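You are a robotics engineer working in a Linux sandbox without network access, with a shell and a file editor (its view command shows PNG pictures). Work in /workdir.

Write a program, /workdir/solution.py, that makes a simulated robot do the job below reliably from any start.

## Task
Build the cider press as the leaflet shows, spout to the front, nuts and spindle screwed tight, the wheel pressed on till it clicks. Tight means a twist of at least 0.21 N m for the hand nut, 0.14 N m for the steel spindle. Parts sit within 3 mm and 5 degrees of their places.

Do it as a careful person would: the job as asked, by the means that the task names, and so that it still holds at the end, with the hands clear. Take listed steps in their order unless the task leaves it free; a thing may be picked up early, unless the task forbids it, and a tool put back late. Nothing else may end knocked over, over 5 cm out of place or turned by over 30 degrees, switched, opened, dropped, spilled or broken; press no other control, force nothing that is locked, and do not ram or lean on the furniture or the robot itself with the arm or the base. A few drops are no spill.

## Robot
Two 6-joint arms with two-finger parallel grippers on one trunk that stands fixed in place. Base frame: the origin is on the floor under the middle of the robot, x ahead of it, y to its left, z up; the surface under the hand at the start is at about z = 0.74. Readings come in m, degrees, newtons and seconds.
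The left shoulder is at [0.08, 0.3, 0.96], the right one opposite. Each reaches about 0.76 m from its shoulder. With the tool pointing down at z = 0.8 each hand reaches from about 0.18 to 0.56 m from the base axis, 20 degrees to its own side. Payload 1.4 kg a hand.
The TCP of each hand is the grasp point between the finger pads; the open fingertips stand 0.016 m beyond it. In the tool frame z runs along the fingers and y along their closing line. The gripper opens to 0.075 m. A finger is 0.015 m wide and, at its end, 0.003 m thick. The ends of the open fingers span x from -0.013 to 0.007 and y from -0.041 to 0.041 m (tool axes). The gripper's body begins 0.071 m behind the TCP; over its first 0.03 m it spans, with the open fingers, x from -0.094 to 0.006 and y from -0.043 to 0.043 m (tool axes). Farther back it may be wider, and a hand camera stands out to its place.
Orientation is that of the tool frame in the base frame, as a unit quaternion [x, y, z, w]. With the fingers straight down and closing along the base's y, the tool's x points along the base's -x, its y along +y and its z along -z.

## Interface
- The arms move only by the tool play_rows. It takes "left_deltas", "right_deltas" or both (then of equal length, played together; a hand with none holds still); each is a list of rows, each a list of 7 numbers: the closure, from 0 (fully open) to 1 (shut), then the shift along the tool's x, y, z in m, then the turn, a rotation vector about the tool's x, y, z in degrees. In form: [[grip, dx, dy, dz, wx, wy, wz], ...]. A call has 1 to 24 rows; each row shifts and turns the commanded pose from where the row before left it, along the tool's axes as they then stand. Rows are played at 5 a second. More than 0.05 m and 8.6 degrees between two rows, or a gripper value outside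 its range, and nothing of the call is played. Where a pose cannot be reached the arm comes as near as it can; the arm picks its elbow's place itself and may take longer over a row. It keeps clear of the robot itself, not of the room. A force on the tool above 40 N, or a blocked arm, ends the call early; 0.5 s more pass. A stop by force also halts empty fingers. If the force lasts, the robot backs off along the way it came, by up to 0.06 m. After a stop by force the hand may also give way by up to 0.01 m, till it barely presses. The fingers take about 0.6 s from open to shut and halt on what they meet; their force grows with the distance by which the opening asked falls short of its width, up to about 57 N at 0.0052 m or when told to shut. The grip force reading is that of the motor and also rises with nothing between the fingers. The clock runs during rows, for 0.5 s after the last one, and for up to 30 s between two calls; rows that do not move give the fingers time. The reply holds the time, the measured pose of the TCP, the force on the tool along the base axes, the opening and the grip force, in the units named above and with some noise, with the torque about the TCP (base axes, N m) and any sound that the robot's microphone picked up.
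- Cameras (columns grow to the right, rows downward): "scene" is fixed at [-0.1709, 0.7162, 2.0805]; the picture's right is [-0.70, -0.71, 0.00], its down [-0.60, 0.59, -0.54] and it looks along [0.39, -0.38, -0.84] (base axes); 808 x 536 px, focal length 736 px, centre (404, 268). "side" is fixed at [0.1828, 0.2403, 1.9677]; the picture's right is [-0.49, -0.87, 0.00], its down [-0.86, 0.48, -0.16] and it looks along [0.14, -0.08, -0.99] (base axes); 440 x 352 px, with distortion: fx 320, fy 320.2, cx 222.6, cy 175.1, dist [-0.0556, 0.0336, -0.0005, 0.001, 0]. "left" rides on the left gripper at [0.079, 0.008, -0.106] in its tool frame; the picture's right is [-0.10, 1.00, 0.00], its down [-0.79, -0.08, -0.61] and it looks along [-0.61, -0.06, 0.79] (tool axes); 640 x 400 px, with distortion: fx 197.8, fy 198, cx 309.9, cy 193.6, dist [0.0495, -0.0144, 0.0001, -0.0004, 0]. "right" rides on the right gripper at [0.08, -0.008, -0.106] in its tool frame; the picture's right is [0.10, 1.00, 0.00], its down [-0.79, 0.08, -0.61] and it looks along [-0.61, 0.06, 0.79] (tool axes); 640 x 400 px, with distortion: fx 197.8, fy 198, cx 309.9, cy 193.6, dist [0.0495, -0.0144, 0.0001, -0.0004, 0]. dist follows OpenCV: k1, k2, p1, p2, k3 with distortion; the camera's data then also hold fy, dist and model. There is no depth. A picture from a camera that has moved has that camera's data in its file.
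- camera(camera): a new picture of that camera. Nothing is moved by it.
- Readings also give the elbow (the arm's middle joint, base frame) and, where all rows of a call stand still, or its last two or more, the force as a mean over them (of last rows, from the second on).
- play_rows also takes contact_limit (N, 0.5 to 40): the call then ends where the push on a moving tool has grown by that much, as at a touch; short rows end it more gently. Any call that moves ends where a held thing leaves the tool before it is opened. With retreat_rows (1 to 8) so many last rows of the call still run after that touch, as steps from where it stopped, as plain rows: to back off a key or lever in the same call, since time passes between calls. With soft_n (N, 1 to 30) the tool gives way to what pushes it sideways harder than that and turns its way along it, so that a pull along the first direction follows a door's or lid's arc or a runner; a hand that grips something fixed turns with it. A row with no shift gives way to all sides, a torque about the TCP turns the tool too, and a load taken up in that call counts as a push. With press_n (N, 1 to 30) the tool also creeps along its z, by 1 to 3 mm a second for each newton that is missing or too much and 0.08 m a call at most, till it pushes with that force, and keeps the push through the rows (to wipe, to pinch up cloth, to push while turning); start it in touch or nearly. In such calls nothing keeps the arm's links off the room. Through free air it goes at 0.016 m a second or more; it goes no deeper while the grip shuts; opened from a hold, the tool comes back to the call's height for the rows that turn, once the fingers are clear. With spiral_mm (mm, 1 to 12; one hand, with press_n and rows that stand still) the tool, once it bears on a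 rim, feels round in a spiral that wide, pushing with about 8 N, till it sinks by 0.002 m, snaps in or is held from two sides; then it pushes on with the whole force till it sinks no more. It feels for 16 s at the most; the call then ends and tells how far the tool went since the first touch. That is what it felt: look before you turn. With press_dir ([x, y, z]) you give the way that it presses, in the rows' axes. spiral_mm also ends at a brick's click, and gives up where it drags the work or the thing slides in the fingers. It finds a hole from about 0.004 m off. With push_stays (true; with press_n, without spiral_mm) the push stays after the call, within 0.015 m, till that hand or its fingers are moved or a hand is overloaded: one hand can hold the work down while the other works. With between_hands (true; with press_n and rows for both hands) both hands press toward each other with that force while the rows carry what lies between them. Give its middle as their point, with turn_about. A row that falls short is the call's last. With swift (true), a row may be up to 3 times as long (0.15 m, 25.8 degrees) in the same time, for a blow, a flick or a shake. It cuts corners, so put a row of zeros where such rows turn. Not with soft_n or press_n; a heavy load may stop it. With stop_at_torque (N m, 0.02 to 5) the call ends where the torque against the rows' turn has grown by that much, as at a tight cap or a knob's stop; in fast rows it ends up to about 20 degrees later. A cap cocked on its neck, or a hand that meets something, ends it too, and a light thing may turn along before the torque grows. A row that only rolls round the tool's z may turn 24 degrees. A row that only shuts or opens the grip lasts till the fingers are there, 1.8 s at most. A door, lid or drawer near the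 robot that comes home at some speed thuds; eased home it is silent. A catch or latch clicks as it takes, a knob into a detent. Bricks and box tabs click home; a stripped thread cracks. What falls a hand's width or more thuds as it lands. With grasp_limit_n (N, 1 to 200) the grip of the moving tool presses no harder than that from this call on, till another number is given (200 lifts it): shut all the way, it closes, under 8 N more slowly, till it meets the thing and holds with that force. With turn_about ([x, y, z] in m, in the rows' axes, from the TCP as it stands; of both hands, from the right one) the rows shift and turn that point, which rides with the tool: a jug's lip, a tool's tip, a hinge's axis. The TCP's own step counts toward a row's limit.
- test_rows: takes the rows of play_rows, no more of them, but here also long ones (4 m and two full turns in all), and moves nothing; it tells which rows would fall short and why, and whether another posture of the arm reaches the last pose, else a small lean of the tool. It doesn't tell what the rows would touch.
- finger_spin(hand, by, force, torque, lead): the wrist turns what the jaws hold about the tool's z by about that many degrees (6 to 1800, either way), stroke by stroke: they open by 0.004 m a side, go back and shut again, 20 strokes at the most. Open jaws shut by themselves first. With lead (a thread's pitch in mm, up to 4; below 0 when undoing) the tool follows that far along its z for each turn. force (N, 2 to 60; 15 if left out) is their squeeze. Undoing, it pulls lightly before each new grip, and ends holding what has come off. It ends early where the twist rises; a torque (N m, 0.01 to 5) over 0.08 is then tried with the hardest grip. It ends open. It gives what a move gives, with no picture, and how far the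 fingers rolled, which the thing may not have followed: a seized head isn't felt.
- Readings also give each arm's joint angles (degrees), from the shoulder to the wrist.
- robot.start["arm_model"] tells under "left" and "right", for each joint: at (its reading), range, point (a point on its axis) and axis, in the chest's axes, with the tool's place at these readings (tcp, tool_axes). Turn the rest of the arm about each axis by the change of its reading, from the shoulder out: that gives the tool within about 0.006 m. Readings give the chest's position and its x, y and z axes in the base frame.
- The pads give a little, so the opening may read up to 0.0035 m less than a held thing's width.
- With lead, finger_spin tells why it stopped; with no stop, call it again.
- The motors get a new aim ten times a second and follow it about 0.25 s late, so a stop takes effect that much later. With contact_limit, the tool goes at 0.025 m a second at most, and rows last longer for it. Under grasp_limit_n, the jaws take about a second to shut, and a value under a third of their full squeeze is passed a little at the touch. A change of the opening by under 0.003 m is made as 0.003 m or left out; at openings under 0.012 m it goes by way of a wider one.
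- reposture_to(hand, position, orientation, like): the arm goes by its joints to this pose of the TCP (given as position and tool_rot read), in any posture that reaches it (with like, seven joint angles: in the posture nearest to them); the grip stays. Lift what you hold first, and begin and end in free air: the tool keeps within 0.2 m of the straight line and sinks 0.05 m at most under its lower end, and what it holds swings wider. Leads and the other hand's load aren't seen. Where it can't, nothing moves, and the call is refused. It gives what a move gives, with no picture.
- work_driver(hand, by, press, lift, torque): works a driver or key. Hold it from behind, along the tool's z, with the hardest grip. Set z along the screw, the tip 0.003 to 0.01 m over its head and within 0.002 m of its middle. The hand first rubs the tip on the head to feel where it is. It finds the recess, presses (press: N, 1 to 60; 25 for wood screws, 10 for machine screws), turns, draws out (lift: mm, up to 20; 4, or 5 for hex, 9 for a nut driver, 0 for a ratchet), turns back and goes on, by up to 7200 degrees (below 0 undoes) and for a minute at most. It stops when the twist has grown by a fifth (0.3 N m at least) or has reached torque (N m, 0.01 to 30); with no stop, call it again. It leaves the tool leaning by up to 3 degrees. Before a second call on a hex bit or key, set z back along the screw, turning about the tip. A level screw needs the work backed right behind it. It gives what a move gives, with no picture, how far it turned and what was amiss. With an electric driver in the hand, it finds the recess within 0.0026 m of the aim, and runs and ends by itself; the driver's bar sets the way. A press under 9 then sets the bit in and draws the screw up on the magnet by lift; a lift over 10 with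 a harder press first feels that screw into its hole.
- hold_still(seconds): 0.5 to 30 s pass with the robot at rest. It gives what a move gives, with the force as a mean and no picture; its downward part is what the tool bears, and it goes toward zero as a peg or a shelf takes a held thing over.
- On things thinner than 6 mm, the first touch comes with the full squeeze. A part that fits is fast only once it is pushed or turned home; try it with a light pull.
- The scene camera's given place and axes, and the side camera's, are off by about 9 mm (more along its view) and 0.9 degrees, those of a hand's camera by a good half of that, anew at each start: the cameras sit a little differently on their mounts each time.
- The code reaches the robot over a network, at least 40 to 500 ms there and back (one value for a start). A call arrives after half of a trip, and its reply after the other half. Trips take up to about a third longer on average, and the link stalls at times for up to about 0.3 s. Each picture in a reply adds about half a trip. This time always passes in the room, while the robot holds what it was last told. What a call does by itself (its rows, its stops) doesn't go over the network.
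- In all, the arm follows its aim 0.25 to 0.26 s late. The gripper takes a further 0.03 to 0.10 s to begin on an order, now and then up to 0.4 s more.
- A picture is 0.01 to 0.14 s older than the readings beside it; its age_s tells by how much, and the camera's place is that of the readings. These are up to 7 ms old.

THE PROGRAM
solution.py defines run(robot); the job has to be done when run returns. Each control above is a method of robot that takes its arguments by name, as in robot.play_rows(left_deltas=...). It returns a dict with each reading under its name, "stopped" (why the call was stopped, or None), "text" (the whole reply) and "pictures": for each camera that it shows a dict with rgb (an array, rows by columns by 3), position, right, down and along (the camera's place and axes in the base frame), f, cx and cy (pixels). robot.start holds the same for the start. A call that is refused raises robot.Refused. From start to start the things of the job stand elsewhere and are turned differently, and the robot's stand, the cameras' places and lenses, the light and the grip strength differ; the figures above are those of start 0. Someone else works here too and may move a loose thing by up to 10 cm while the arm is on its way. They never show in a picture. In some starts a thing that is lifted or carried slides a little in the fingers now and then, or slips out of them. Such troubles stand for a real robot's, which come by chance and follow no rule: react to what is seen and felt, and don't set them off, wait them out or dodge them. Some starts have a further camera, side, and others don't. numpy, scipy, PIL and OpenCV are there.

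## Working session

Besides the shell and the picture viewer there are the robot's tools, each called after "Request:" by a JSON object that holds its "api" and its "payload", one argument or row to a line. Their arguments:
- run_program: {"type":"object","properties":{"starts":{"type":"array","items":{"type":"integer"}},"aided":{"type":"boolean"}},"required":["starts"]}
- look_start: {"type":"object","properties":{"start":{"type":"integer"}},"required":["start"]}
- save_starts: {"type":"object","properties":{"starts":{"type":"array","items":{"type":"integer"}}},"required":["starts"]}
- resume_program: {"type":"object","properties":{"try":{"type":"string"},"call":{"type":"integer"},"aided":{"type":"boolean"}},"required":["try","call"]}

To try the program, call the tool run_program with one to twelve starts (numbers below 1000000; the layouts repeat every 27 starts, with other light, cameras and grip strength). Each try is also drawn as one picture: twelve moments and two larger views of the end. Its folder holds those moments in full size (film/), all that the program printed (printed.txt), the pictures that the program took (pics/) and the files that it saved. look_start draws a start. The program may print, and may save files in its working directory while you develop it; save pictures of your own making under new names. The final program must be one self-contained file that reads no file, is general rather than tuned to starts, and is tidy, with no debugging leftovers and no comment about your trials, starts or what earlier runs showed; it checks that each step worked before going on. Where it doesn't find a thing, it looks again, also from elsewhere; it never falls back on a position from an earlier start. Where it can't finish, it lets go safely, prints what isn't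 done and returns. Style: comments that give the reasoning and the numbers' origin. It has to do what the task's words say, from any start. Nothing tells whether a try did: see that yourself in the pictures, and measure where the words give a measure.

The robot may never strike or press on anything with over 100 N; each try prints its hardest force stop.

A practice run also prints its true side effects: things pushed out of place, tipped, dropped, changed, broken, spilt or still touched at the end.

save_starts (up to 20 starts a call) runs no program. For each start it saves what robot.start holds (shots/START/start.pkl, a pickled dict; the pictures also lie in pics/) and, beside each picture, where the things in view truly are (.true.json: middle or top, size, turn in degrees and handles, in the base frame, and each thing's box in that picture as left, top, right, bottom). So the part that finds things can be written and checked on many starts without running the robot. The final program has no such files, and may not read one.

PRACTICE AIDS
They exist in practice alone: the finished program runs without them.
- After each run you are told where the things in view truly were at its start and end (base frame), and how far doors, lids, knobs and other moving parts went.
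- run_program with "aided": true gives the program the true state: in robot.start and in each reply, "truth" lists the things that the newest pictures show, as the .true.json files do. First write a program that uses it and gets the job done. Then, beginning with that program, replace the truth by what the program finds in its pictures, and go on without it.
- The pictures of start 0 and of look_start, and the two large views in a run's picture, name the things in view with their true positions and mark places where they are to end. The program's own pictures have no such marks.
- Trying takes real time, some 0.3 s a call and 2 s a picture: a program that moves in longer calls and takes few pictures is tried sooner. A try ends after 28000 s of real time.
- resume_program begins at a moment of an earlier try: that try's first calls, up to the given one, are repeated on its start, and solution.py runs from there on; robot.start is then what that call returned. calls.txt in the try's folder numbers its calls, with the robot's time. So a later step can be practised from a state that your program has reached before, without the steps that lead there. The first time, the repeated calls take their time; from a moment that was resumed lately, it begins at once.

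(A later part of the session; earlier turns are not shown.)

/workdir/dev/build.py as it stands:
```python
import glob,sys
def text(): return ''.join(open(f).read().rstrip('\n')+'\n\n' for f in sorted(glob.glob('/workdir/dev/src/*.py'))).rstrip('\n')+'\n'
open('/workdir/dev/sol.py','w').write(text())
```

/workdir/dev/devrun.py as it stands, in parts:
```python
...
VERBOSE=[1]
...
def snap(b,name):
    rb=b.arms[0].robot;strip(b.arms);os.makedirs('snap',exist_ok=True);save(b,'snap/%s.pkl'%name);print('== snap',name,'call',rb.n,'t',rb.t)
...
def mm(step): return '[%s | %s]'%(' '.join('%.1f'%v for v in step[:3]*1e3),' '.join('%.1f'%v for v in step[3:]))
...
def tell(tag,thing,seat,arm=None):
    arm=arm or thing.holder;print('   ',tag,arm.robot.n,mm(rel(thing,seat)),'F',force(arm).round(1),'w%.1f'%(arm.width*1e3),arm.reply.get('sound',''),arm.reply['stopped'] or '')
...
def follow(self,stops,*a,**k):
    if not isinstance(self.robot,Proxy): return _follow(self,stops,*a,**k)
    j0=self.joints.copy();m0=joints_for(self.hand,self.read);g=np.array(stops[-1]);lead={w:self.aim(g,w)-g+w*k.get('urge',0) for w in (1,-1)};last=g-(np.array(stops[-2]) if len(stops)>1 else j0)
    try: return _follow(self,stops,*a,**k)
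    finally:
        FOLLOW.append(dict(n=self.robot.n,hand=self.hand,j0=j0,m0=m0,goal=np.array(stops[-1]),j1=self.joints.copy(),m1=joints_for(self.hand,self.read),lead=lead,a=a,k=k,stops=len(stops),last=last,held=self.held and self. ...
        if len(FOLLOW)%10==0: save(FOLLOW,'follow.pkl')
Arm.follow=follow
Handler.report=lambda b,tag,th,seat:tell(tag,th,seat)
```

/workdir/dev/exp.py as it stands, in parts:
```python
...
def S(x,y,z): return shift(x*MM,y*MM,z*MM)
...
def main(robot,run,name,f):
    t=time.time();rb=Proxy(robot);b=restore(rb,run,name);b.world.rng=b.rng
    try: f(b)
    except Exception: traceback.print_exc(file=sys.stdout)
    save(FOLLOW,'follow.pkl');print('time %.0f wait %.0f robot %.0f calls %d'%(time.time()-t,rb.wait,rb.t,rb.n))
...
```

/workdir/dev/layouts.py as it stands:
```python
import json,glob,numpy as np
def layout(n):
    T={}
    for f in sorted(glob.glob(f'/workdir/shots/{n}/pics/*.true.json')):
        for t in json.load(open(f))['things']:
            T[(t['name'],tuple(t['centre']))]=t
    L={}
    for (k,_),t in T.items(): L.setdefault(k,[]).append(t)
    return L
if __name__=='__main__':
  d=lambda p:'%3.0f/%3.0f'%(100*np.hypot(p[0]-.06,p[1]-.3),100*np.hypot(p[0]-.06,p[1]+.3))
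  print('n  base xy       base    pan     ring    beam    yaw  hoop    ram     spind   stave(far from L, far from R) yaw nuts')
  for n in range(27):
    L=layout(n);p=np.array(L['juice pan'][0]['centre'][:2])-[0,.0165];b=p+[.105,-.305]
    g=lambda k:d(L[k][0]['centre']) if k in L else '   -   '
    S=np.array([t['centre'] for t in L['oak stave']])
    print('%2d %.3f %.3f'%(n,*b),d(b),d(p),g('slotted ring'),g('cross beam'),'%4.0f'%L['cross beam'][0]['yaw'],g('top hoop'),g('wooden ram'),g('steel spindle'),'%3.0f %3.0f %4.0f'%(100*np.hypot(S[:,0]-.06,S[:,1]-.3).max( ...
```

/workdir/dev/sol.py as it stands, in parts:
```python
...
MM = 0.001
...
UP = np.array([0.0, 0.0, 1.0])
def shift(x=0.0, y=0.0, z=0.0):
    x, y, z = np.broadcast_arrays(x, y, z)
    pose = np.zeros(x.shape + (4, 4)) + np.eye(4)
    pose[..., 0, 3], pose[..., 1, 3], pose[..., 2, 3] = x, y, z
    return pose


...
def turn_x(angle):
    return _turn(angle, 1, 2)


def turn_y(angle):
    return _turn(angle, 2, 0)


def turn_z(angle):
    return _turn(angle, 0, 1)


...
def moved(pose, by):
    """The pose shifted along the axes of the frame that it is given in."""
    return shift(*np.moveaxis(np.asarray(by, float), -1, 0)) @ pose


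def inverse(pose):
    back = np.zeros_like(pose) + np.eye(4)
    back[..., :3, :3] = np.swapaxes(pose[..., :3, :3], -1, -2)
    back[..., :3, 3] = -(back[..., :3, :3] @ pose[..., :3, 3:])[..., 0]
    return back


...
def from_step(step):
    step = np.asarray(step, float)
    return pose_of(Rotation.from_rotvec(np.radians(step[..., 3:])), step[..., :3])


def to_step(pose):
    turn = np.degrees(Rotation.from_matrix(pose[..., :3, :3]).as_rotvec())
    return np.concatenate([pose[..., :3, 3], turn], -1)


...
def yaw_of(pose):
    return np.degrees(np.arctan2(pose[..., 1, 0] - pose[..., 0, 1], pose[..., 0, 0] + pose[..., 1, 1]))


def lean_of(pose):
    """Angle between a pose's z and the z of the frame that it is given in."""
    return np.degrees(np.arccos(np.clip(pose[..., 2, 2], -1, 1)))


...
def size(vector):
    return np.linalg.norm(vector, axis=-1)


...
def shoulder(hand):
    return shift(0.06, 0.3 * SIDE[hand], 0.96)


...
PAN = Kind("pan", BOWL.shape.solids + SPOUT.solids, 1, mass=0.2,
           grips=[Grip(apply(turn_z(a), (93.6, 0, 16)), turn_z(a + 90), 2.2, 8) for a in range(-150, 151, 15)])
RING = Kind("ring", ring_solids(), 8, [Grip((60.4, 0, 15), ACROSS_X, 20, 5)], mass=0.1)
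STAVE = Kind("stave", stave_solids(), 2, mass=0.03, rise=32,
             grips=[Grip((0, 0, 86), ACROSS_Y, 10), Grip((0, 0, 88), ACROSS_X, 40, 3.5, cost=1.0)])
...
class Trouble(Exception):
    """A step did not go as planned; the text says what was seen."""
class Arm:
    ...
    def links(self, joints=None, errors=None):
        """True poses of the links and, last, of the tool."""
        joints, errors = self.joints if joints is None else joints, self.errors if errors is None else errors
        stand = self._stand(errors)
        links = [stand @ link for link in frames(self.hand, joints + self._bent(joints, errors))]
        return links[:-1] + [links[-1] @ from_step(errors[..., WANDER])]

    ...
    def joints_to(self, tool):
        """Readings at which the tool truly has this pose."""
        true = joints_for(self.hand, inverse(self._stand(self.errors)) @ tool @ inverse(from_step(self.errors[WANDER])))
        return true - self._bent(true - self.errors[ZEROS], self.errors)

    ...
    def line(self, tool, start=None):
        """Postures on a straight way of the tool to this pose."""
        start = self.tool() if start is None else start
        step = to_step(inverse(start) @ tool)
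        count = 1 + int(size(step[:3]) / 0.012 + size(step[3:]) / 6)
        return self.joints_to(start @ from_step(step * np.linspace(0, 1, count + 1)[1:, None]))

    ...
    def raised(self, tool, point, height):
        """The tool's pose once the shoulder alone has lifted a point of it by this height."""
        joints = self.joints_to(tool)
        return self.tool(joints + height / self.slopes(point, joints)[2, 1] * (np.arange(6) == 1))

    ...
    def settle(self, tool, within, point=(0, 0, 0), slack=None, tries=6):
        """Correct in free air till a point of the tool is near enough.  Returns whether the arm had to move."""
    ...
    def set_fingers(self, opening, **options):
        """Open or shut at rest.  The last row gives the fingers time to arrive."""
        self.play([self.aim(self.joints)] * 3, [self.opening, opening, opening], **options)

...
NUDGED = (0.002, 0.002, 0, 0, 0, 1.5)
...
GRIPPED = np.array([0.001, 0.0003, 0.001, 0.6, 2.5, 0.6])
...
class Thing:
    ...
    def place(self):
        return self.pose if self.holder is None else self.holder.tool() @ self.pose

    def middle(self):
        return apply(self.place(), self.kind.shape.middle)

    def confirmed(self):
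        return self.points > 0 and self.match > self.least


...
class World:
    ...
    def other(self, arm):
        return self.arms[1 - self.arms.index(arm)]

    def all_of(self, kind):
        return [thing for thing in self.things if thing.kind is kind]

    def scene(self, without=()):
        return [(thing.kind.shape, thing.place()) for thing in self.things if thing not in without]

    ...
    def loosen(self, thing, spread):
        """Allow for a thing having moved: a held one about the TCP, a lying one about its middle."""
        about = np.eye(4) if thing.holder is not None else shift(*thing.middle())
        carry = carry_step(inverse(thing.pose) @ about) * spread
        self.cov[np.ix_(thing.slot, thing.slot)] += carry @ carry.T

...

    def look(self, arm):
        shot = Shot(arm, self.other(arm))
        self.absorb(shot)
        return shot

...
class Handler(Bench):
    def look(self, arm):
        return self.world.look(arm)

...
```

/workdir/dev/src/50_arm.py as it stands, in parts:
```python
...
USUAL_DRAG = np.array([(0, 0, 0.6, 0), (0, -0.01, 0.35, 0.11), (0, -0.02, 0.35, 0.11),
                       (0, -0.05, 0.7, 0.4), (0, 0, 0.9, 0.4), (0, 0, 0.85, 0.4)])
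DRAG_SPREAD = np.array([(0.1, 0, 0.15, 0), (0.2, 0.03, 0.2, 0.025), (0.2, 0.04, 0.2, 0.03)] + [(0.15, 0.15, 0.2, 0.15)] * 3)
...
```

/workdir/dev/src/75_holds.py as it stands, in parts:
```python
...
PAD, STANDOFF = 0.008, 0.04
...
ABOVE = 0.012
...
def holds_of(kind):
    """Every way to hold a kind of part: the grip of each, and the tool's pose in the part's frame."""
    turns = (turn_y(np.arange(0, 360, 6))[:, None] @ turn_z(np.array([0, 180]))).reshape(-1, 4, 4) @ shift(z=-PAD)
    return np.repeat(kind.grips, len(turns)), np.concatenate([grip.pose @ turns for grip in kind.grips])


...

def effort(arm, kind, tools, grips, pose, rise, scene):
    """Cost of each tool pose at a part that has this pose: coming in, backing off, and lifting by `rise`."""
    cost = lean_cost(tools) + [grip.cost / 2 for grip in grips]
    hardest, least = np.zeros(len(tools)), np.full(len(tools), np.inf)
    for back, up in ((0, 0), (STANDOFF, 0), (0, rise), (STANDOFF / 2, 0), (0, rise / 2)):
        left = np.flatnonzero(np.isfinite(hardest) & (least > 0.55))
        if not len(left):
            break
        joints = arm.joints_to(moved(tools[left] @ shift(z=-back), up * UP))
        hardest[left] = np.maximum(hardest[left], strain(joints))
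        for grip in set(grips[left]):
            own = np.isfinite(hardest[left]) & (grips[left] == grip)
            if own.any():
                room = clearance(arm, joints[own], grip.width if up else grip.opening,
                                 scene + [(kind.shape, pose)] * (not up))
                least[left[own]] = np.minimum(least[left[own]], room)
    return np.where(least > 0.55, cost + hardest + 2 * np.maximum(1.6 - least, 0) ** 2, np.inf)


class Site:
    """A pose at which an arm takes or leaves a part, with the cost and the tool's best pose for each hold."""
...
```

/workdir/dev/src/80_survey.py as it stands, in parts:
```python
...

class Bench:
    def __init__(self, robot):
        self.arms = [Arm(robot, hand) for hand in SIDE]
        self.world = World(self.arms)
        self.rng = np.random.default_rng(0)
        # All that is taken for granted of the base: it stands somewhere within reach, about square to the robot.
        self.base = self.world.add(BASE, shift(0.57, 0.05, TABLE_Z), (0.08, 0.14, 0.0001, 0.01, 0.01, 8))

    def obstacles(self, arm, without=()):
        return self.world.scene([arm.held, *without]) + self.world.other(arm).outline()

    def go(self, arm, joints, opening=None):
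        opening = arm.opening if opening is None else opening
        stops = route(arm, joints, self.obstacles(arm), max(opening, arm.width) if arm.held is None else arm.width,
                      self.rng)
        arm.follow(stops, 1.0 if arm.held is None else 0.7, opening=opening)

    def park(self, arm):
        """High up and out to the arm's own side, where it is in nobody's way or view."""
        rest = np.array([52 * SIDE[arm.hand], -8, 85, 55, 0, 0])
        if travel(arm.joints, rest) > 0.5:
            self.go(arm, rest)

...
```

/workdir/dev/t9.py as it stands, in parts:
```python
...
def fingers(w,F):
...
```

Request:
{"api": "run_program", "payload": {
  "starts": [0,8,11,13,25],
  "aided": true
}}

```text
start 0: the program ran to its end; ended at 98 s after 50 calls; force stops 0; side effects: none; picture: runs/021_start0/film.png
truly, at the start (base frame, m): juice pan middle [0.39, 0.422, 0.752], turned -180.0 degrees; slotted ring middle [0.616, 0.355, 0.75], turned 120.0 degrees; oak stave middle [0.299, -0.105, 0.798], turned -90.0 degrees; oak stave middle [0.299, -0.159, 0.798], turned -90.0 degrees; oak stave middle [0.299, -0.213, 0.798], turned -90.0 degrees; oak stave middle [0.299, -0.267, 0.798], turned -90.0 degrees; oak stave middle [0.349, -0.105, 0.798], turned -90.0 degrees; oak stave middle [0.349, -0.159, 0.798], turned -90.0 degrees; oak stave middle [0.349, -0.213, 0.798], turned -90.0 degrees; oak stave middle [0.349, -0.267, 0.798], turned -90.0 degrees; top hoop middle [0.537, -0.157, 0.749], turned 26.0 degrees; wooden ram middle [0.461, -0.354, 0.798], turned 89.0 degrees; cross beam middle [0.311, 0.08, 0.751], turned -94.0 degrees; hand nut middle [0.329, 0.549, 0.749], turned -113.0 degrees; hand nut middle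 [0.392, 0.281, 0.749], turned -89.0 degrees; steel spindle middle [0.298, -0.366, 0.751], turned -77.0 degrees
truly, at the end (base frame, m): juice pan middle [0.39, 0.422, 0.752], turned -180.0 degrees; slotted ring middle [0.616, 0.355, 0.75], turned 120.0 degrees; oak stave middle [0.299, -0.105, 0.798], turned -90.0 degrees; oak stave middle [0.299, -0.159, 0.798], turned -90.0 degrees; oak stave middle [0.299, -0.213, 0.798], turned -90.0 degrees; oak stave middle [0.299, -0.267, 0.798], turned -90.0 degrees; oak stave middle [0.349, -0.105, 0.798], turned -90.0 degrees; oak stave middle [0.349, -0.159, 0.798], turned -90.0 degrees; oak stave middle [0.349, -0.213, 0.798], turned -90.0 degrees; oak stave middle [0.349, -0.267, 0.798], turned -90.0 degrees; top hoop middle [0.537, -0.157, 0.749], turned 26.0 degrees; wooden ram middle [0.461, -0.354, 0.798], turned 89.0 degrees; cross beam middle [0.311, 0.08, 0.751], turned -94.0 degrees; hand nut middle [0.329, 0.549, 0.749], turned -113.0 degrees; hand nut middle [0.392, 0.281, 0.749], turned -89.0 degrees; steel spindle middle [0.298, -0.366, 0.751], turned -77.0 degrees
== snap survey call 50 t 98.3
common [11.75  5.8  -0.07] stave 2 stave 2 stave 1 stave 1 stave 0 stave 1 stave 1 stave 1 beam 3 hoop 3 ring 8 ram 3 nut 11 nut 8 pan 9 spindle 4
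left [[0.1, 0.01, 0.01, -0.04, 0.27, 0.09], [0.0, -0.02, -0.01, -0.1, -0.02, -0.0], [0.8, 0.24, 0.41, 0.69, 1.35, 1.11], [0.0, 0.13, 0.11, 0.41, 0.42, 0.4]]
right [[-0.06, -0.14, 0.07, 0.15, 0.02, -0.01], [0.0, -0.02, -0.04, -0.05, -0.02, -0.0], [0.7, 0.37, 0.49, 0.58, 1.22, 0.81], [0.0, 0.12, 0.11, 0.35, 0.41, 0.4]]
time 131 wait 75 robot 98 calls 50

start 8: the program ran to its end; ended at 113 s after 50 calls; force stops 0; side effects: none; picture: runs/021_start8/film.png
truly, at the start (base frame, m): juice pan middle [0.54, 0.372, 0.752], turned -180.0 degrees; slotted ring middle [0.754, 0.351, 0.75], turned 145.0 degrees; oak stave middle [0.446, -0.195, 0.798], turned -77.0 degrees; oak stave middle [0.458, -0.248, 0.798], turned -77.0 degrees; oak stave middle [0.47, -0.301, 0.798], turned -77.0 degrees; oak stave middle [0.482, -0.353, 0.798], turned -77.0 degrees; oak stave middle [0.494, -0.184, 0.798], turned -77.0 degrees; oak stave middle [0.506, -0.237, 0.798], turned -77.0 degrees; oak stave middle [0.518, -0.29, 0.798], turned -77.0 degrees; oak stave middle [0.53, -0.342, 0.798], turned -77.0 degrees; top hoop middle [0.758, -0.214, 0.749], turned 2.0 degrees; wooden ram middle [0.666, -0.463, 0.798], turned -86.0 degrees; cross beam middle [0.44, 0.031, 0.751], turned 88.0 degrees; hand nut middle [0.464, 0.504, 0.749], turned -99.0 degrees; hand nut middle [0.463, 0.208, 0.749], turned -106.0 degrees; steel spindle middle [0.63, -0.29, 0.751], turned -104.0 degrees
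truly, at the end (base frame, m): juice pan middle [0.54, 0.372, 0.752], turned -180.0 degrees; slotted ring middle [0.754, 0.351, 0.75], turned 145.0 degrees; oak stave middle [0.446, -0.195, 0.798], turned -77.0 degrees; oak stave middle [0.458, -0.248, 0.798], turned -77.0 degrees; oak stave middle [0.47, -0.301, 0.798], turned -77.0 degrees; oak stave middle [0.482, -0.353, 0.798], turned -77.0 degrees; oak stave middle [0.494, -0.184, 0.798], turned -77.0 degrees; oak stave middle [0.506, -0.237, 0.798], turned -77.0 degrees; oak stave middle [0.518, -0.29, 0.798], turned -77.0 degrees; oak stave middle [0.53, -0.342, 0.798], turned -77.0 degrees; top hoop middle [0.758, -0.214, 0.749], turned 2.0 degrees; wooden ram middle [0.666, -0.463, 0.798], turned -86.0 degrees; cross beam middle [0.44, 0.031, 0.751], turned 88.0 degrees; hand nut middle [0.464, 0.504, 0.749], turned -99.0 degrees; hand nut middle [0.463, 0.208, 0.749], turned -106.0 degrees; steel spindle middle [0.63, -0.29, 0.751], turned -104.0 degrees
== snap survey call 50 t 112.8
common [ 4.72 21.58 -0.26] stave 6 stave 5 stave 4 stave 3 stave 2 stave 1 stave 0 stave 2 beam 7 hoop 8 ring 18 ram 10 nut 13 nut 22 pan 17 spindle 4
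left [[-0.01, -0.23, 0.21, -0.08, 0.04, -0.04], [0.0, -0.03, -0.01, -0.07, -0.01, -0.0], [0.88, 0.23, 0.4, 0.68, 1.05, 0.86], [0.0, 0.12, 0.11, 0.36, 0.41, 0.4]]
right [[0.04, 0.38, -0.26, 0.02, 0.07, 0.04], [0.0, -0.03, -0.01, -0.05, -0.02, -0.0], [0.81, 0.27, 0.48, 0.76, 1.08, 1.06], [0.0, 0.13, 0.12, 0.36, 0.42, 0.4]]
time 139 wait 82 robot 113 calls 50

start 11: the program ran to its end; ended at 107 s after 51 calls; force stops 0; side effects: none; picture: runs/021_start11/film.png
truly, at the start (base frame, m): juice pan middle [0.44, 0.322, 0.752], turned -180.0 degrees; slotted ring middle [0.644, 0.282, 0.75], turned 22.0 degrees; oak stave middle [0.422, -0.225, 0.798], turned -98.0 degrees; oak stave middle [0.415, -0.279, 0.798], turned -98.0 degrees; oak stave middle [0.407, -0.332, 0.798], turned -98.0 degrees; oak stave middle [0.4, -0.386, 0.798], turned -98.0 degrees; oak stave middle [0.472, -0.232, 0.798], turned -98.0 degrees; oak stave middle [0.464, -0.286, 0.798], turned -98.0 degrees; oak stave middle [0.457, -0.339, 0.798], turned -98.0 degrees; oak stave middle [0.449, -0.393, 0.798], turned -98.0 degrees; top hoop middle [0.724, -0.255, 0.749], turned 68.0 degrees; wooden ram middle [0.68, -0.446, 0.798], turned 35.0 degrees; cross beam middle [0.377, -0.038, 0.751], turned -107.0 degrees; hand nut middle [0.362, 0.429, 0.749], turned -79.0 degrees; hand nut middle [0.358, 0.178, 0.749], turned -105.0 degrees; steel spindle middle [0.311, -0.452, 0.749], turned -68.0 degrees
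truly, at the end (base frame, m): juice pan middle [0.44, 0.322, 0.752], turned -180.0 degrees; slotted ring middle [0.644, 0.282, 0.75], turned 22.0 degrees; oak stave middle [0.422, -0.225, 0.798], turned -98.0 degrees; oak stave middle [0.415, -0.279, 0.798], turned -98.0 degrees; oak stave middle [0.407, -0.332, 0.798], turned -98.0 degrees; oak stave middle [0.4, -0.386, 0.798], turned -98.0 degrees; oak stave middle [0.472, -0.232, 0.798], turned -98.0 degrees; oak stave middle [0.464, -0.286, 0.798], turned -98.0 degrees; oak stave middle [0.457, -0.339, 0.798], turned -98.0 degrees; oak stave middle [0.449, -0.393, 0.798], turned -98.0 degrees; top hoop middle [0.724, -0.255, 0.749], turned 68.0 degrees; wooden ram middle [0.68, -0.446, 0.798], turned 35.0 degrees; cross beam middle [0.377, -0.038, 0.751], turned -107.0 degrees; hand nut middle [0.362, 0.429, 0.749], turned -79.0 degrees; hand nut middle [0.358, 0.178, 0.749], turned -105.0 degrees; steel spindle middle [0.311, -0.452, 0.749], turned -68.0 degrees
== snap survey call 51 t 107.4
common [-19.19  -9.41  -0.22] stave 0 stave 1 stave 1 stave 1 stave 0 stave 1 stave 0 stave 0 beam 1 hoop 0 ring 0 ram 1 nut 1 nut 1 pan 1 spindle 20
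left [[-0.0, 0.11, -0.04, 0.03, -0.14, 0.05], [0.0, -0.03, -0.02, -0.1, -0.0, -0.0], [0.92, 0.45, 0.27, 0.51, 1.1, 1.02], [0.0, 0.12, 0.1, 0.31, 0.41, 0.4]]
right [[-0.12, -0.13, 0.04, 0.07, -0.09, 0.05], [0.0, -0.01, -0.01, -0.07, -0.03, -0.0], [0.8, 0.37, 0.29, 0.72, 1.09, 0.99], [0.0, 0.12, 0.11, 0.37, 0.41, 0.4]]
time 136 wait 79 robot 107 calls 51

start 13: the program ran to its end; ended at 94 s after 49 calls; force stops 0; side effects: none; picture: runs/021_start13/film.png
truly, at the start (base frame, m): juice pan middle [0.49, 0.522, 0.752], turned -180.0 degrees; slotted ring middle [0.703, 0.633, 0.75], turned -178.0 degrees; oak stave middle [0.401, -0.045, 0.798], turned -89.0 degrees; oak stave middle [0.402, -0.099, 0.798], turned -89.0 degrees; oak stave middle [0.403, -0.153, 0.798], turned -89.0 degrees; oak stave middle [0.404, -0.207, 0.798], turned -89.0 degrees; oak stave middle [0.451, -0.045, 0.798], turned -89.0 degrees; oak stave middle [0.452, -0.099, 0.798], turned -89.0 degrees; oak stave middle [0.453, -0.153, 0.798], turned -89.0 degrees; oak stave middle [0.454, -0.207, 0.798], turned -89.0 degrees; top hoop middle [0.687, -0.072, 0.749], turned -50.0 degrees; wooden ram middle [0.574, -0.322, 0.798], turned 173.0 degrees; cross beam middle [0.423, 0.149, 0.751], turned -98.0 degrees; hand nut middle [0.4, 0.631, 0.749], turned -98.0 degrees; hand nut middle [0.39, 0.339, 0.749], turned -91.0 degrees; steel spindle middle [0.54, -0.176, 0.751], turned -57.0 degrees
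truly, at the end (base frame, m): juice pan middle [0.49, 0.522, 0.752], turned -180.0 degrees; slotted ring middle [0.703, 0.633, 0.75], turned -178.0 degrees; oak stave middle [0.401, -0.045, 0.798], turned -89.0 degrees; oak stave middle [0.402, -0.099, 0.798], turned -89.0 degrees; oak stave middle [0.403, -0.153, 0.798], turned -89.0 degrees; oak stave middle [0.404, -0.207, 0.798], turned -89.0 degrees; oak stave middle [0.451, -0.045, 0.798], turned -89.0 degrees; oak stave middle [0.452, -0.099, 0.798], turned -89.0 degrees; oak stave middle [0.453, -0.153, 0.798], turned -89.0 degrees; oak stave middle [0.454, -0.207, 0.798], turned -89.0 degrees; top hoop middle [0.687, -0.072, 0.749], turned -50.0 degrees; wooden ram middle [0.574, -0.322, 0.798], turned 173.0 degrees; cross beam middle [0.423, 0.149, 0.751], turned -98.0 degrees; hand nut middle [0.4, 0.631, 0.749], turned -98.0 degrees; hand nut middle [0.39, 0.339, 0.749], turned -91.0 degrees; steel spindle middle [0.54, -0.176, 0.751], turned -57.0 degrees
== snap survey call 49 t 94.4
common [-4.83  0.54 -0.07] stave 1 stave 1 stave 1 stave 1 stave 0 stave 1 stave 0 stave 1 beam 1 hoop 1 ring 2 ram 1 nut 3 nut 2 pan 2 spindle 537
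left [[-0.13, -0.12, 0.23, -0.1, 0.06, -0.05], [0.0, -0.01, -0.03, -0.03, -0.04, -0.0], [0.69, 0.35, 0.37, 0.61, 1.2, 1.09], [0.0, 0.12, 0.12, 0.37, 0.42, 0.4]]
right [[-0.2, 0.08, 0.31, -0.03, -0.38, -0.36], [0.0, -0.03, -0.02, -0.06, -0.02, -0.0], [0.89, 0.34, 0.32, 0.67, 0.93, 1.01], [0.0, 0.13, 0.1, 0.29, 0.43, 0.4]]
time 122 wait 72 robot 94 calls 49

start 25: the program ran to its end; ended at 122 s after 50 calls; force stops 0; side effects: none; picture: runs/021_start25/film.png
truly, at the start (base frame, m): juice pan middle [0.49, 0.522, 0.752], turned -180.0 degrees; slotted ring middle [0.717, 0.46, 0.75], turned 156.0 degrees; oak stave middle [0.44, -0.031, 0.798], turned -97.0 degrees; oak stave middle [0.433, -0.084, 0.798], turned -97.0 degrees; oak stave middle [0.427, -0.138, 0.798], turned -97.0 degrees; oak stave middle [0.42, -0.192, 0.798], turned -97.0 degrees; oak stave middle [0.489, -0.037, 0.798], turned -97.0 degrees; oak stave middle [0.483, -0.09, 0.798], turned -97.0 degrees; oak stave middle [0.476, -0.144, 0.798], turned -97.0 degrees; oak stave middle [0.47, -0.198, 0.798], turned -97.0 degrees; top hoop middle [0.684, -0.099, 0.749], turned 36.0 degrees; wooden ram middle [0.671, -0.286, 0.798], turned 116.0 degrees; cross beam middle [0.398, 0.18, 0.751], turned -94.0 degrees; hand nut middle [0.425, 0.658, 0.749], turned -82.0 degrees; hand nut middle [0.404, 0.364, 0.749], turned -89.0 degrees; steel spindle middle [0.433, -0.342, 0.753], turned 75.0 degrees
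truly, at the end (base frame, m): juice pan middle [0.49, 0.522, 0.752], turned -180.0 degrees; slotted ring middle [0.717, 0.46, 0.75], turned 156.0 degrees; oak stave middle [0.44, -0.031, 0.798], turned -97.0 degrees; oak stave middle [0.433, -0.084, 0.798], turned -97.0 degrees; oak stave middle [0.427, -0.138, 0.798], turned -97.0 degrees; oak stave middle [0.42, -0.192, 0.798], turned -97.0 degrees; oak stave middle [0.489, -0.037, 0.798], turned -97.0 degrees; oak stave middle [0.483, -0.09, 0.798], turned -97.0 degrees; oak stave middle [0.476, -0.144, 0.798], turned -97.0 degrees; oak stave middle [0.47, -0.198, 0.798], turned -97.0 degrees; top hoop middle [0.684, -0.099, 0.749], turned 36.0 degrees; wooden ram middle [0.671, -0.286, 0.798], turned 116.0 degrees; cross beam middle [0.398, 0.18, 0.751], turned -94.0 degrees; hand nut middle [0.425, 0.658, 0.749], turned -82.0 degrees; hand nut middle [0.404, 0.364, 0.749], turned -89.0 degrees; steel spindle middle [0.433, -0.342, 0.753], turned 75.0 degrees
== snap survey call 50 t 122.1
common [-11.03 -14.86  -0.2 ] stave 3 stave 3 stave 1 stave 2 stave 1 stave 1 stave 2 stave 2 beam 7 hoop 6 ring 15 ram 7 nut 19 nut 12 pan 16 spindle 9
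left [[0.05, -0.18, 0.03, -0.04, 0.27, -0.1], [0.0, -0.01, -0.02, -0.08, -0.03, -0.0], [0.79, 0.39, 0.5, 0.8, 0.92, 1.0], [0.0, 0.11, 0.13, 0.49, 0.42, 0.4]]
right [[0.07, -0.12, 0.27, 0.15, 0.26, 0.16], [0.0, -0.02, -0.01, -0.23, -0.03, -0.0], [0.84, 0.54, 0.27, 0.74, 0.81, 1.06], [0.0, 0.11, 0.09, 0.24, 0.42, 0.4]]
time 136 wait 91 robot 122 calls 50
```

```bash
cd /workdir/dev; cat ideal.py t13.py; sed -i 's/^USUAL_DRAG = .*/USUAL_DRAG = np.array([(0, 0, 0.78, 0), (0, -0.02, 0.35, 0.12), (0.1, -0.02, 0.38, 0.11),/; s/^                       (0, -0.05, 0.7, 0.4), (0, 0, 0.9, 0.4), (0, 0, 0.85, 0.4)\])/                       (0, -0.08, 0.68, 0.35), (0, 0, 1.05, 0.4), (0, 0, 1.0, 0.4)])/' src/50_arm.py; grep -n -A2 '^USUAL_DRAG' src/50_arm.py; python layouts.py
```

```text
"""Ideal worlds from the truth of the 27 layouts, for planner tests."""
from devrun import *
from layouts import layout
class Dummy:
    def __init__(s,n): s.start=pickle.load(open(f'/workdir/shots/{n}/start.pkl','rb'))
def ideal(n,cls=None):
    L=layout(n);b=(cls or Bench)(Dummy(n));w=b.world
    p=np.array(L['juice pan'][0]['centre'][:2])-[0,.0165];B=p+[.105,-.305]
    b.base.pose=shift(*B,TABLE_Z);b.add(PAN,shift(*p,TABLE_Z)@turn_z(-90))
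    at=lambda t,dy=0:shift(*t['centre'][:2],TABLE_Z)@turn_z(t['yaw']+dy)
    S=L['oak stave'];c=np.mean([t['centre'][:2] for t in S],0);b.add(FULL_RACK,shift(*c,TABLE_Z)@turn_z(S[0]['yaw']))
    for k,nm in((BEAM,'cross beam'),(HOOP,'top hoop'),(RING,'slotted ring'),(RAM,'wooden ram'),(NUT,'hand nut')):
        for t in L.get(nm,[]): b.add(k,at(t))
    for t in L.get('steel spindle',[]):
        q=turn_z(t['yaw'])@SPINDLE.rests[0];b.add(SPINDLE,moved(q,np.r_[t['centre'][:2],TABLE_Z]-apply(q,SPINDLE.shape.middle)*[1,1,0]))
    b.add(WHEEL,shift(B[0]-.06,B[1]+.514,TABLE_Z))
    for a in b.arms: a.floor=TABLE_Z;a.joints=np.array([52*SIDE[a.hand],-8,85,55,0,0.])
    return b
from ideal import *
S=lambda x,y,z:shift(x*MM,y*MM,z*MM)
for n in map(int,sys.argv[1:]):
    b=ideal(n);w=b.world;B=b.base.pose;out=[];t0=time.time()
    w.all_of(PAN)[0].pose=B@S(0,0,19.8);w.all_of(RING)[0].pose=B@S(0,0,22.6)
    out.append('ring %.1f'%min(Site(a,RING,B@S(0,0,22.6),.03,b.obstacles(a,w.all_of(RING))).cost.min() for a in b.arms))
    slots=[B@turn_z(45*k)@S(60,0,26.6)@turn_z(90) for k in range(8)]
    left=w.all_of(STAVE)
    worst=[min(Site(a,STAVE,slots[k],.03,b.obstacles(a)+[(STAVE.shape,slots[j]) for j in range(8) if j!=k]).cost.min() for a in b.arms) for k in range(8)]
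    for k in np.argsort(-np.minimum(worst,99),kind='stable'):
        opts=[]
        for a in b.arms:
            gv=Site(a,STAVE,slots[k],.03,b.obstacles(a))
            for st in left:
                tk=Site(a,STAVE,st.pose,.03,b.obstacles(a,[st]),np.isfinite(gv.cost));c=tk.cost+gv.cost
                opts.append((c.min()-5*size(st.middle()-shoulder(w.other(a).hand)[:3,3]),c.min(),a.hand[0],c.argmin(),st))
        _,c,h,hold,st=min(opts,key=lambda o:o[0]);T=st.pose@holds_of(STAVE)[1][hold]
        out.append('%d%s%s%.0f:%.1f'%(k,h,'tw'[hold//120],lean_of(T@turn_x(180)),c));left.remove(st);st.pose=slots[k]
    print(n,'%.2f,%.1f'%tuple(B[:2,3]),' '.join(out),'worst',np.round(worst,1),'%.0fs'%(time.time()-t0),flush=True)
11:USUAL_DRAG = np.array([(0, 0, 0.78, 0), (0, -0.02, 0.35, 0.12), (0.1, -0.02, 0.38, 0.11),
12-                       (0, -0.08, 0.68, 0.35), (0, 0, 1.05, 0.4), (0, 0, 1.0, 0.4)])
13-DRAG_SPREAD = np.array([(0.1, 0, 0.15, 0), (0.2, 0.03, 0.2, 0.025), (0.2, 0.04, 0.2, 0.03)] + [(0.15, 0.15, 0.2, 0.15)] * 3)
n  base xy       base    pan     ring    beam    yaw  hoop    ram     spind   stave(far from L, far from R) yaw nuts
 0 0.495 0.100  48/ 59  35/ 78  56/ 86  33/ 46  -94  66/ 50  77/ 40  71/ 25  64  35  -90 8 [' 37/ 89', ' 33/ 67'] -180.0
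 1 0.495 0.150  46/ 63  36/ 82  56/ 89  26/ 52  -88  70/ 58  86/ 54  82/ 39  60  37  -94 8 [' 39/ 94', ' 28/ 68'] -180.0
 2 0.597 0.099  57/ 67  44/ 83  64/ 92  42/ 53  -87  77/ 61  84/ 50  75/ 34  69  43  -92 8 [' 48/ 96', ' 34/ 66'] 180.0
 3 0.495 0.050  50/ 56  33/ 73  54/ 81  36/ 43  -96  69/ 51  90/ 53  79/ 38  70  37  -91 8 [' 32/ 84', ' 29/ 59'] -180.0
 4 0.595 0.050  59/ 64  43/ 78  66/ 97  45/ 50  -89  78/ 57  94/ 58  90/ 48  78  42  -86 8 [' 39/ 86', ' 36/ 62'] -180.0
 5 0.595 0.001  61/ 61  43/ 74  66/ 95  47/ 45  109  83/ 58  95/ 57  93/ 47  79  41  -93 8 [' 37/ 80', ' 40/ 60'] -180.0
 6 0.595 0.100  57/ 67  44/ 83  63/ 93  42/ 53  -96  84/ 72  84/ 54  64/ 49  69  42  -89 8 [' 44/ 93', ' 33/ 66'] -180.0
 7 0.545 0.150  51/ 66  41/ 85  61/ 95  35/ 55  -81  70/ 58  81/ 57  85/ 48  61  45 -103 8 [' 43/ 95', ' 30/ 70'] -180.0
 8 0.645 0.050  64/ 68  48/ 81  70/ 95  47/ 50   88  87/ 70  97/ 63  82/ 57  80  47  -77 8 [' 45/ 90', ' 41/ 65'] -180.0
 9 0.545 0.100  52/ 63  39/ 80  62/ 93  35/ 51  -92  86/ 69  88/ 56  79/ 39  72  45  -93 8 [' 39/ 91', ' 30/ 66'] -180.0
10 0.641 -0.005  66/ 65  48/ 77  68/ 90  54/ 48   78  87/ 65 100/ 67  97/ 50  83  45  -87 8 [' 46/ 89', ' 44/ 59'] -179.0
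11 0.545 0.001  57/ 57  38/ 71  58/ 82  46/ 41 -107  87/ 67  97/ 64  79/ 29  79  42  -98 8 [' 33/ 79', ' 32/ 56'] -180.0
12 0.595 0.100  57/ 67  44/ 83  64/ 92  41/ 52  -99  83/ 74  88/ 56  74/ 35  72  49  -90 8 [' 49/ 97', ' 38/ 68'] -180.0
13 0.595 0.201  54/ 73  48/ 91  72/113  39/ 58  -98  73/ 67  81/ 51  68/ 50  64  47  -89 8 [' 47/ 99', ' 33/ 72'] -180.0
14 0.645 0.050  64/ 68  48/ 81  68/ 94  51/ 51   71  79/ 60  96/ 64  75/ 36  79  47  -90 8 [' 46/ 91', ' 45/ 67'] -180.0
15 0.495 0.050  50/ 56  33/ 73  53/ 85  39/ 42  -94  78/ 61  87/ 55  55/ 43  73  35  -95 8 [' 32/ 82', ' 29/ 58'] -180.0
16 0.595 0.050  59/ 64  43/ 78  64/ 88  47/ 46  -71  82/ 64  97/ 62  75/ 30  77  43  -90 8 [' 39/ 85', ' 39/ 62'] -180.0
17 0.495 0.100  48/ 59  35/ 78  56/ 90  36/ 47  -87  70/ 55  84/ 57  81/ 37  65  35  -85 8 [' 39/ 91', ' 26/ 63'] -180.0
18 0.595 0.150  56/ 70  46/ 87  64/ 97  41/ 58  -95  81/ 64  88/ 55  85/ 44  64  47  -93 8 [' 48/ 97', ' 33/ 70'] -180.0
19 0.495 0.050  50/ 56  33/ 73  54/ 83  38/ 41  103  79/ 66  88/ 49  86/ 35  72  34  -79 8 [' 33/ 84', ' 31/ 59'] -180.0
20 0.545 0.050  55/ 60  38/ 76  58/ 90  40/ 45  -85  76/ 54  88/ 53  84/ 44  72  39  -99 8 [' 46/ 93', ' 31/ 59'] -180.0
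21 0.595 0.100  57/ 67  44/ 83  64/ 94  44/ 53  -85  72/ 58  89/ 58  91/ 51  70  44  -84 8 [' 43/ 91', ' 34/ 65'] -180.0
22 0.595 0.100  57/ 67  44/ 83  61/ 88  42/ 53  -84  80/ 69 100/ 69  81/ 37  69  45  -98 8 [' 40/ 89', ' 36/ 67'] -180.0
23 0.595 0.001  61/ 61  43/ 74  63/ 85  45/ 45  -92  86/ 65  99/ 63  96/ 48  79  41  -97 8 [' 39/ 82', ' 38/ 60'] -180.0
24 0.495 0.150  46/ 63  36/ 82  55/ 92  31/ 49  -96  71/ 67  88/ 61  55/ 44  61  36  -85 8 [' 48/ 99', ' 26/ 68'] -180.0
25 0.595 0.201  54/ 73  48/ 91  68/100  36/ 59  -94  74/ 66  85/ 61  74/ 38  65  50  -97 8 [' 51/103', ' 35/ 75'] -180.0
26 0.495 0.100  48/ 59  35/ 78  57/ 95  34/ 48   86  71/ 54  87/ 51  70/ 23  64  36  -92 8 [' 42/ 93', ' 23/ 61'] -180.0
```

```bash
cd /workdir/dev; cat > src/85_handling.py <<'E'
# --------------------------------------------------------------------------------------
# Taking parts and setting them into their seats.
# --------------------------------------------------------------------------------------

# How far a part that has been let go may be off its seat, if it has caught on something.
ASKEW = (0.002, 0.002, 0.003, 2, 2, 2)


class Seat:
    """A part's place on another thing.

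    The two first meet when the part is `entry` mm over that place.  From `free` mm over it the part is
    guided well enough to slide home by its weight.  It has to come in within `within` mm.
    """

    def __init__(self, on, pose, entry, within, free=0):
        self.on, self.relative = on, pose
        self.entry, self.within, self.free = entry * MM, within * MM, free * MM

    def pose(self, height=0.0):
        return moved(self.on.pose @ self.relative, height * UP)

    def site(self, arm, kind, scene, chosen=None):
        return Site(arm, kind, self.pose(self.free), self.entry - self.free + ABOVE, scene, chosen)

    def misfit(self, thing):
        """The step from the seat to the thing, in the turn in which it is nearest."""
        steps = to_step(inverse(self.pose() @ thing.kind.alike) @ thing.place())
        return steps[size(steps[:, 3:]).argmin()]


class Handler(Bench):
    def take(self, thing, site, hold):
        """Grip a thing in the given way, lift it, and see how it sits between the fingers."""
        arm, giver, kind = site.arm, thing.holder, thing.kind
        grips, holds = holds_of(kind)
        grip, turn = grips[hold], kind.alike[site.turn[hold]]

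        def tool(back):
            return thing.place() @ turn @ holds[hold] @ shift(z=-back)

        if giver is None:
            self.park(self.world.other(arm))
        self.go(arm, arm.joints_to(tool(STANDOFF)), grip.opening)
        if giver is None:
            self.world.loosen(thing, NUDGED)
        self.look(arm)
        if not thing.confirmed():
            raise Missing(thing)
        for back in (0.02, 0):
            arm.follow(arm.line(tool(back)), 0.5)
            arm.settle(tool(back), 0.0012)
            self.look(arm)
        arm.settle(tool(0), 0.0008)
        arm.set_fingers(0)
        if not -0.0045 < arm.width - grip.width < 0.0035:
            raise Trouble(f"the fingers closed to {arm.width / MM:.0f} mm on the {kind.name}")
        # The pads bring the gripped faces square to the closing line and to its middle.
        faces = inverse(arm.tool()) @ thing.place() @ turn @ grip.pose
        square = from_step(np.r_[0, 0, 0, np.degrees(np.cross(faces[:3, 1], [0, np.sign(faces[1, 1]), 0]))])
        faces = moved(square @ moved(faces, -faces[:3, 3]), faces[:3, 3] * [1, 0, 1])
        self.world.put(thing, faces @ inverse(turn @ grip.pose), GRIPPED, holder=arm)
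        arm.grip = grip
        if giver is None:
            arm.follow(arm.line(moved(arm.tool(), site.rise * UP)), 0.3, free=False)
        else:
            self.back_off(giver)
        self.look(arm)

    def back_off(self, arm):
        arm.set_fingers(arm.grip.opening)
        arm.follow(arm.line(arm.tool() @ shift(z=-STANDOFF)), 0.5)

    def carry_to(self, thing, seat):
        """Carry a held thing to above its seat, in the best of the turns in which it fits there."""
        arm, kind = thing.holder, thing.kind
        tools = seat.pose(seat.free) @ kind.alike @ inverse(thing.pose)
        rise = seat.entry - seat.free + ABOVE
        self.park(self.world.other(arm))
        cost = effort(arm, kind, tools, np.repeat(arm.grip, len(tools)), seat.pose(seat.free), rise, self.obstacles(arm), 0.1)
        if not np.isfinite(cost.min()):
            raise Trouble(f"the {kind.name} cannot be brought to its place as it is held")
        seat.relative = seat.relative @ kind.alike[cost.argmin()]
        self.go(arm, arm.joints_to(moved(tools[cost.argmin()], rise * UP)))
        self.world.loosen(thing, GRIPPED)

    def hover(self, thing, entry, within):
        """Bring a held thing to where the shoulder alone will lower it to this pose, till a picture shows it there."""
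        arm = thing.holder
        for attempt in range(6):
            self.look(arm)
            foot = thing.pose[:3, 3]
            tool = arm.raised(entry() @ inverse(thing.pose), foot, 0.0055)
            if not arm.settle(tool, within * (1 + 0.15 * attempt), foot, 0.0022):
                return

    def enter(self, thing, seat, down_to):
        """One try to lower a held thing into its seat."""
        arm = thing.holder
        # The ends of a slot have no lead-in.  So a stave goes in by its far corner and then slides to that end.
        side = np.sign((thing.place()[:3, 3] - arm.links()[3][:3, 3]) @ seat.pose()[:3, 0]) * (thing.kind is STAVE)

        def way(aside, lean, height):
            return seat.pose(height) @ shift(side * aside) @ turn_y(side * lean)

        self.hover(thing, lambda: way(-0.002, 2.5, seat.entry - 0.001), seat.within)
        self.report("hover", thing, seat)
        dip = seat.pose(seat.entry - 0.001)[2, 3] - thing.place()[2, 3]
        stops = [arm.raised(arm.tool(), thing.pose[:3, 3], dip), way(0.0007, 2, seat.entry - 0.004) @ inverse(thing.pose),
                 way(0, 0, down_to) @ inverse(thing.pose)]
        for start, stop in zip([arm.tool()] + stops, stops):
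            arm.follow(arm.line(stop, start), 0.08, free=False)
            self.report("down", thing, seat)

    def insert(self, thing, seat):
        """Get a held thing into its seat; where it catches, lift it and aim anew."""
        arm = thing.holder
        for _ in range(7):
            self.enter(thing, seat, seat.free - 0.002)
            self.world.loosen(thing, GRIPPED / 2)
            self.look(arm)
            self.report("look", thing, seat)
            off = seat.misfit(thing)
            if off[2] < (seat.free + min(seat.entry, 0.016)) / 2 - 0.001 and size(off[:2]) < 0.004:
                return
            arm.follow(arm.line(moved(arm.tool(), max(seat.entry + 0.007 - off[2], 0.004) * UP)), 0.15, free=False)
            self.world.loosen(thing, GRIPPED)
        raise Trouble(f"the {thing.kind.name} did not go into its seat")

    def let_go(self, thing, seat):
        """Open the hand, draw it back, and see that the thing sits as it should."""
        arm = thing.holder
        self.world.put(thing, seat.pose(), ASKEW, on=seat.on)
        self.back_off(arm)
        self.look(arm)
        self.report("left", thing, seat, arm)

    def fetch(self, things, seat):
        """Take one of these like things with a hold that suits the seat."""
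        kind, ways = things[0].kind, []
        for arm in self.arms:
            give = seat.site(arm, kind, self.world.scene())
            for thing in things:
                take = Site(arm, kind, thing.pose, kind.rise, self.world.scene([thing]), np.isfinite(give.cost))
                cost = take.cost + give.cost
                # Those that the other arm can reach are kept for it.
                spare = 5 * size(thing.middle() - shoulder(self.world.other(arm).hand)[:3, 3])
                ways.append((cost.min() - spare, cost.min(), thing, take, cost.argmin()))
        _, cost, thing, take, hold = min(ways, key=lambda way: way[0])
        print("fetch", kind.name, take.arm.hand, "cost %.1f" % cost, hold // 120, "tilt %.0f" % lean_of(thing.pose @ holds_of(kind)[1][hold] @ turn_x(180)))
        if not np.isfinite(cost):
            raise Trouble("no direct way")
        self.take(thing, take, hold)
        return thing
E
python - <<'E'
def sub(f,a,b,n=1):
    s=open(f).read();assert s.count(a)>=1,(f,a);open(f,'w').write(s.replace(a,b,n))
sub('src/75_holds.py','def effort(arm, kind, tools, grips, pose, rise, scene):','def effort(arm, kind, tools, grips, pose, rise, scene, enough=0.55):')
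sub('src/75_holds.py','(least > 0.55))','(least > enough))')
sub('src/75_holds.py','np.where(least > 0.55,','np.where(least > enough,')
sub('src/80_survey.py','''

class Bench:''','''

class Missing(Trouble):
    def __init__(self, thing):
        super().__init__(f"the {thing.kind.name} is not where it was")
        self.thing = thing


class Bench:''')
sub('src/80_survey.py','''    def obstacles(''','''    def look(self, arm):
        return self.world.look(arm)

    def obstacles(''')
sub('devrun.py',"Handler.report=lambda b,tag,th,seat:tell(tag,th,seat)","Handler.report=lambda b,tag,th,seat,arm=None:tell(tag,th,seat,arm)")
E
python build.py
cat >> exp.py <<'E'
def put(b,things,seat,name=None):
    th=b.fetch(things,seat);b.carry_to(th,seat);b.insert(th,seat);b.let_go(th,seat);th.seated=True
    if name: snap(b,name)
    return th
def one(b,kind): return b.world.all_of(kind)[0]
E
cat > ../solution.py <<'E'
import sys; sys.path.insert(0,'/workdir/dev')
from exp import *
def f(b):
    w=b.world;VERBOSE[0]=1
    pan=put(b,w.all_of(PAN),Seat(b.base,S(0,0,22),9,1.2),'pan')
    ring=put(b,w.all_of(RING),Seat(pan,S(0,0,3.6),8,1),'ring')
    y0=round(yaw_of(ring.pose)/45)*45
    for k in (0,4,1,7,2,5,3,6):
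        print('slot',k);put(b,[s for s in w.all_of(STAVE) if not s.seated],Seat(ring,turn_z(45*k-y0)@S(60.4,0,4)@turn_z(90),16,.8,7),'stave%d'%k)
def run(robot): main(robot,'021_start0','survey',f)
E
```

```text
(no output)
```

Request:
{"api": "resume_program", "payload": {
  "try": "021_start0",
  "call": 50,
  "aided": true
}}

```text
start 0: the program ran to its end; ended at 147 s after 33 calls; force stops 0; side effects: none; picture: runs/022_start0/film.png
truly, at the start (base frame, m): juice pan middle [0.39, 0.422, 0.752], turned -180.0 degrees; slotted ring middle [0.616, 0.355, 0.75], turned 120.0 degrees; oak stave middle [0.299, -0.105, 0.798], turned -90.0 degrees; oak stave middle [0.299, -0.159, 0.798], turned -90.0 degrees; oak stave middle [0.299, -0.213, 0.798], turned -90.0 degrees; oak stave middle [0.299, -0.267, 0.798], turned -90.0 degrees; oak stave middle [0.349, -0.105, 0.798], turned -90.0 degrees; oak stave middle [0.349, -0.159, 0.798], turned -90.0 degrees; oak stave middle [0.349, -0.213, 0.798], turned -90.0 degrees; oak stave middle [0.349, -0.267, 0.798], turned -90.0 degrees; top hoop middle [0.537, -0.157, 0.749], turned 26.0 degrees; wooden ram middle [0.461, -0.354, 0.798], turned 89.0 degrees; cross beam middle [0.311, 0.08, 0.751], turned -94.0 degrees; hand nut middle [0.329, 0.549, 0.749], turned -113.0 degrees; hand nut middle [0.392, 0.281, 0.749], turned -89.0 degrees; steel spindle middle [0.298, -0.366, 0.751], turned -77.0 degrees
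truly, at the end (base frame, m): juice pan middle [0.478, 0.101, 0.774], turned -90.0 degrees; slotted ring middle [0.616, 0.355, 0.75], turned 120.0 degrees; oak stave middle [0.299, -0.105, 0.798], turned -90.0 degrees; oak stave middle [0.299, -0.159, 0.798], turned -90.0 degrees; oak stave middle [0.299, -0.213, 0.798], turned -90.0 degrees; oak stave middle [0.299, -0.267, 0.798], turned -90.0 degrees; oak stave middle [0.349, -0.105, 0.798], turned -90.0 degrees; oak stave middle [0.349, -0.159, 0.798], turned -90.0 degrees; oak stave middle [0.349, -0.213, 0.798], turned -90.0 degrees; oak stave middle [0.349, -0.267, 0.798], turned -90.0 degrees; top hoop middle [0.537, -0.157, 0.749], turned 26.0 degrees; wooden ram middle [0.461, -0.354, 0.798], turned 89.0 degrees; cross beam middle [0.311, 0.08, 0.751], turned -94.0 degrees; hand nut middle [0.329, 0.549, 0.749], turned -113.0 degrees; hand nut middle [0.392, 0.281, 0.749], turned -89.0 degrees; steel spindle middle [0.298, -0.366, 0.751], turned -77.0 degrees
fetch pan left cost 0.4 20 tilt 12
  #52 l cam 2.7mm 0.48° (0.3s) bas97/139 nut42/45
  #56 l cam 1.7mm 0.41° (0.2s) bas96/121
  #58 l cam 1.9mm 0.41° (0.2s) bas97/113
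  #64 l cam 1.3mm 0.23° (0.3s) bas97/102 pan*82/302
  #67 l cam 2.1mm 0.14° (0.2s) bas98/86 pan*81/304
  #70 l cam 2.0mm 0.31° (0.3s) bas100/72 pan*74/306
  #72 l cam 1.5mm 0.22° (0.2s) bas98/84 pan*74/303
  #74 l cam 0.0mm 0.01° (0.2s) bas98/84 pan*74/304
  #76 l cam 0.1mm 0.02° (0.2s) bas98/86 pan*73/302
    hover 76 [-0.1 -0.9 12.0 | -0.2 -0.1 0.3] F [ 0.9 -0.4 -2. ] w2.6  
    down 77 [-1.4 -0.3 8.0 | 0.0 0.4 0.3] F [ 0.4 -0.4 -2.2] w2.6  
    down 78 [-1.2 -0.8 4.1 | 0.1 0.3 -0.5] F [ 0.1 -0.3 -3.2] w2.6  
    down 79 [-1.2 -0.1 -0.8 | 0.1 0.3 -0.2] F [-0.2 -0.3 -0.7] w2.6  
  #80 l cam 1.4mm 0.22° (0.3s) bas95/96 pan*73/304
    look 80 [-0.3 1.2 -0.1 | 0.0 0.1 0.0] F [-0.2 -0.3 -0.7] w2.6  
  #83 l cam 1.6mm 0.25° (0.2s) bas94/115
    left 83 [-0.2 1.6 -0.2 | -0.1 0.2 0.1] F [-0.2  0.3 -0.3] w18.6  
== snap pan call 83 t 146.4
fetch ring left cost inf 0 tilt 180
Traceback (most recent call last):
  File "/workdir/dev/exp.py", line 15, in main
    try: f(b)
         ~^^^
  File "solution.py", line 6, in f
    ring=put(b,w.all_of(RING),Seat(pan,S(0,0,3.6),8,1),'ring')
  File "/workdir/dev/exp.py", line 37, in put
    th=b.fetch(things,seat);b.carry_to(th,seat);b.insert(th,seat);b.let_go(th,seat);th.seated=True
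  File "/workdir/dev/sol.py", line 1715, in fetch
    raise Trouble("no direct way")
sol.Trouble: no direct way
time 55 wait 51 robot 146 calls 83
```

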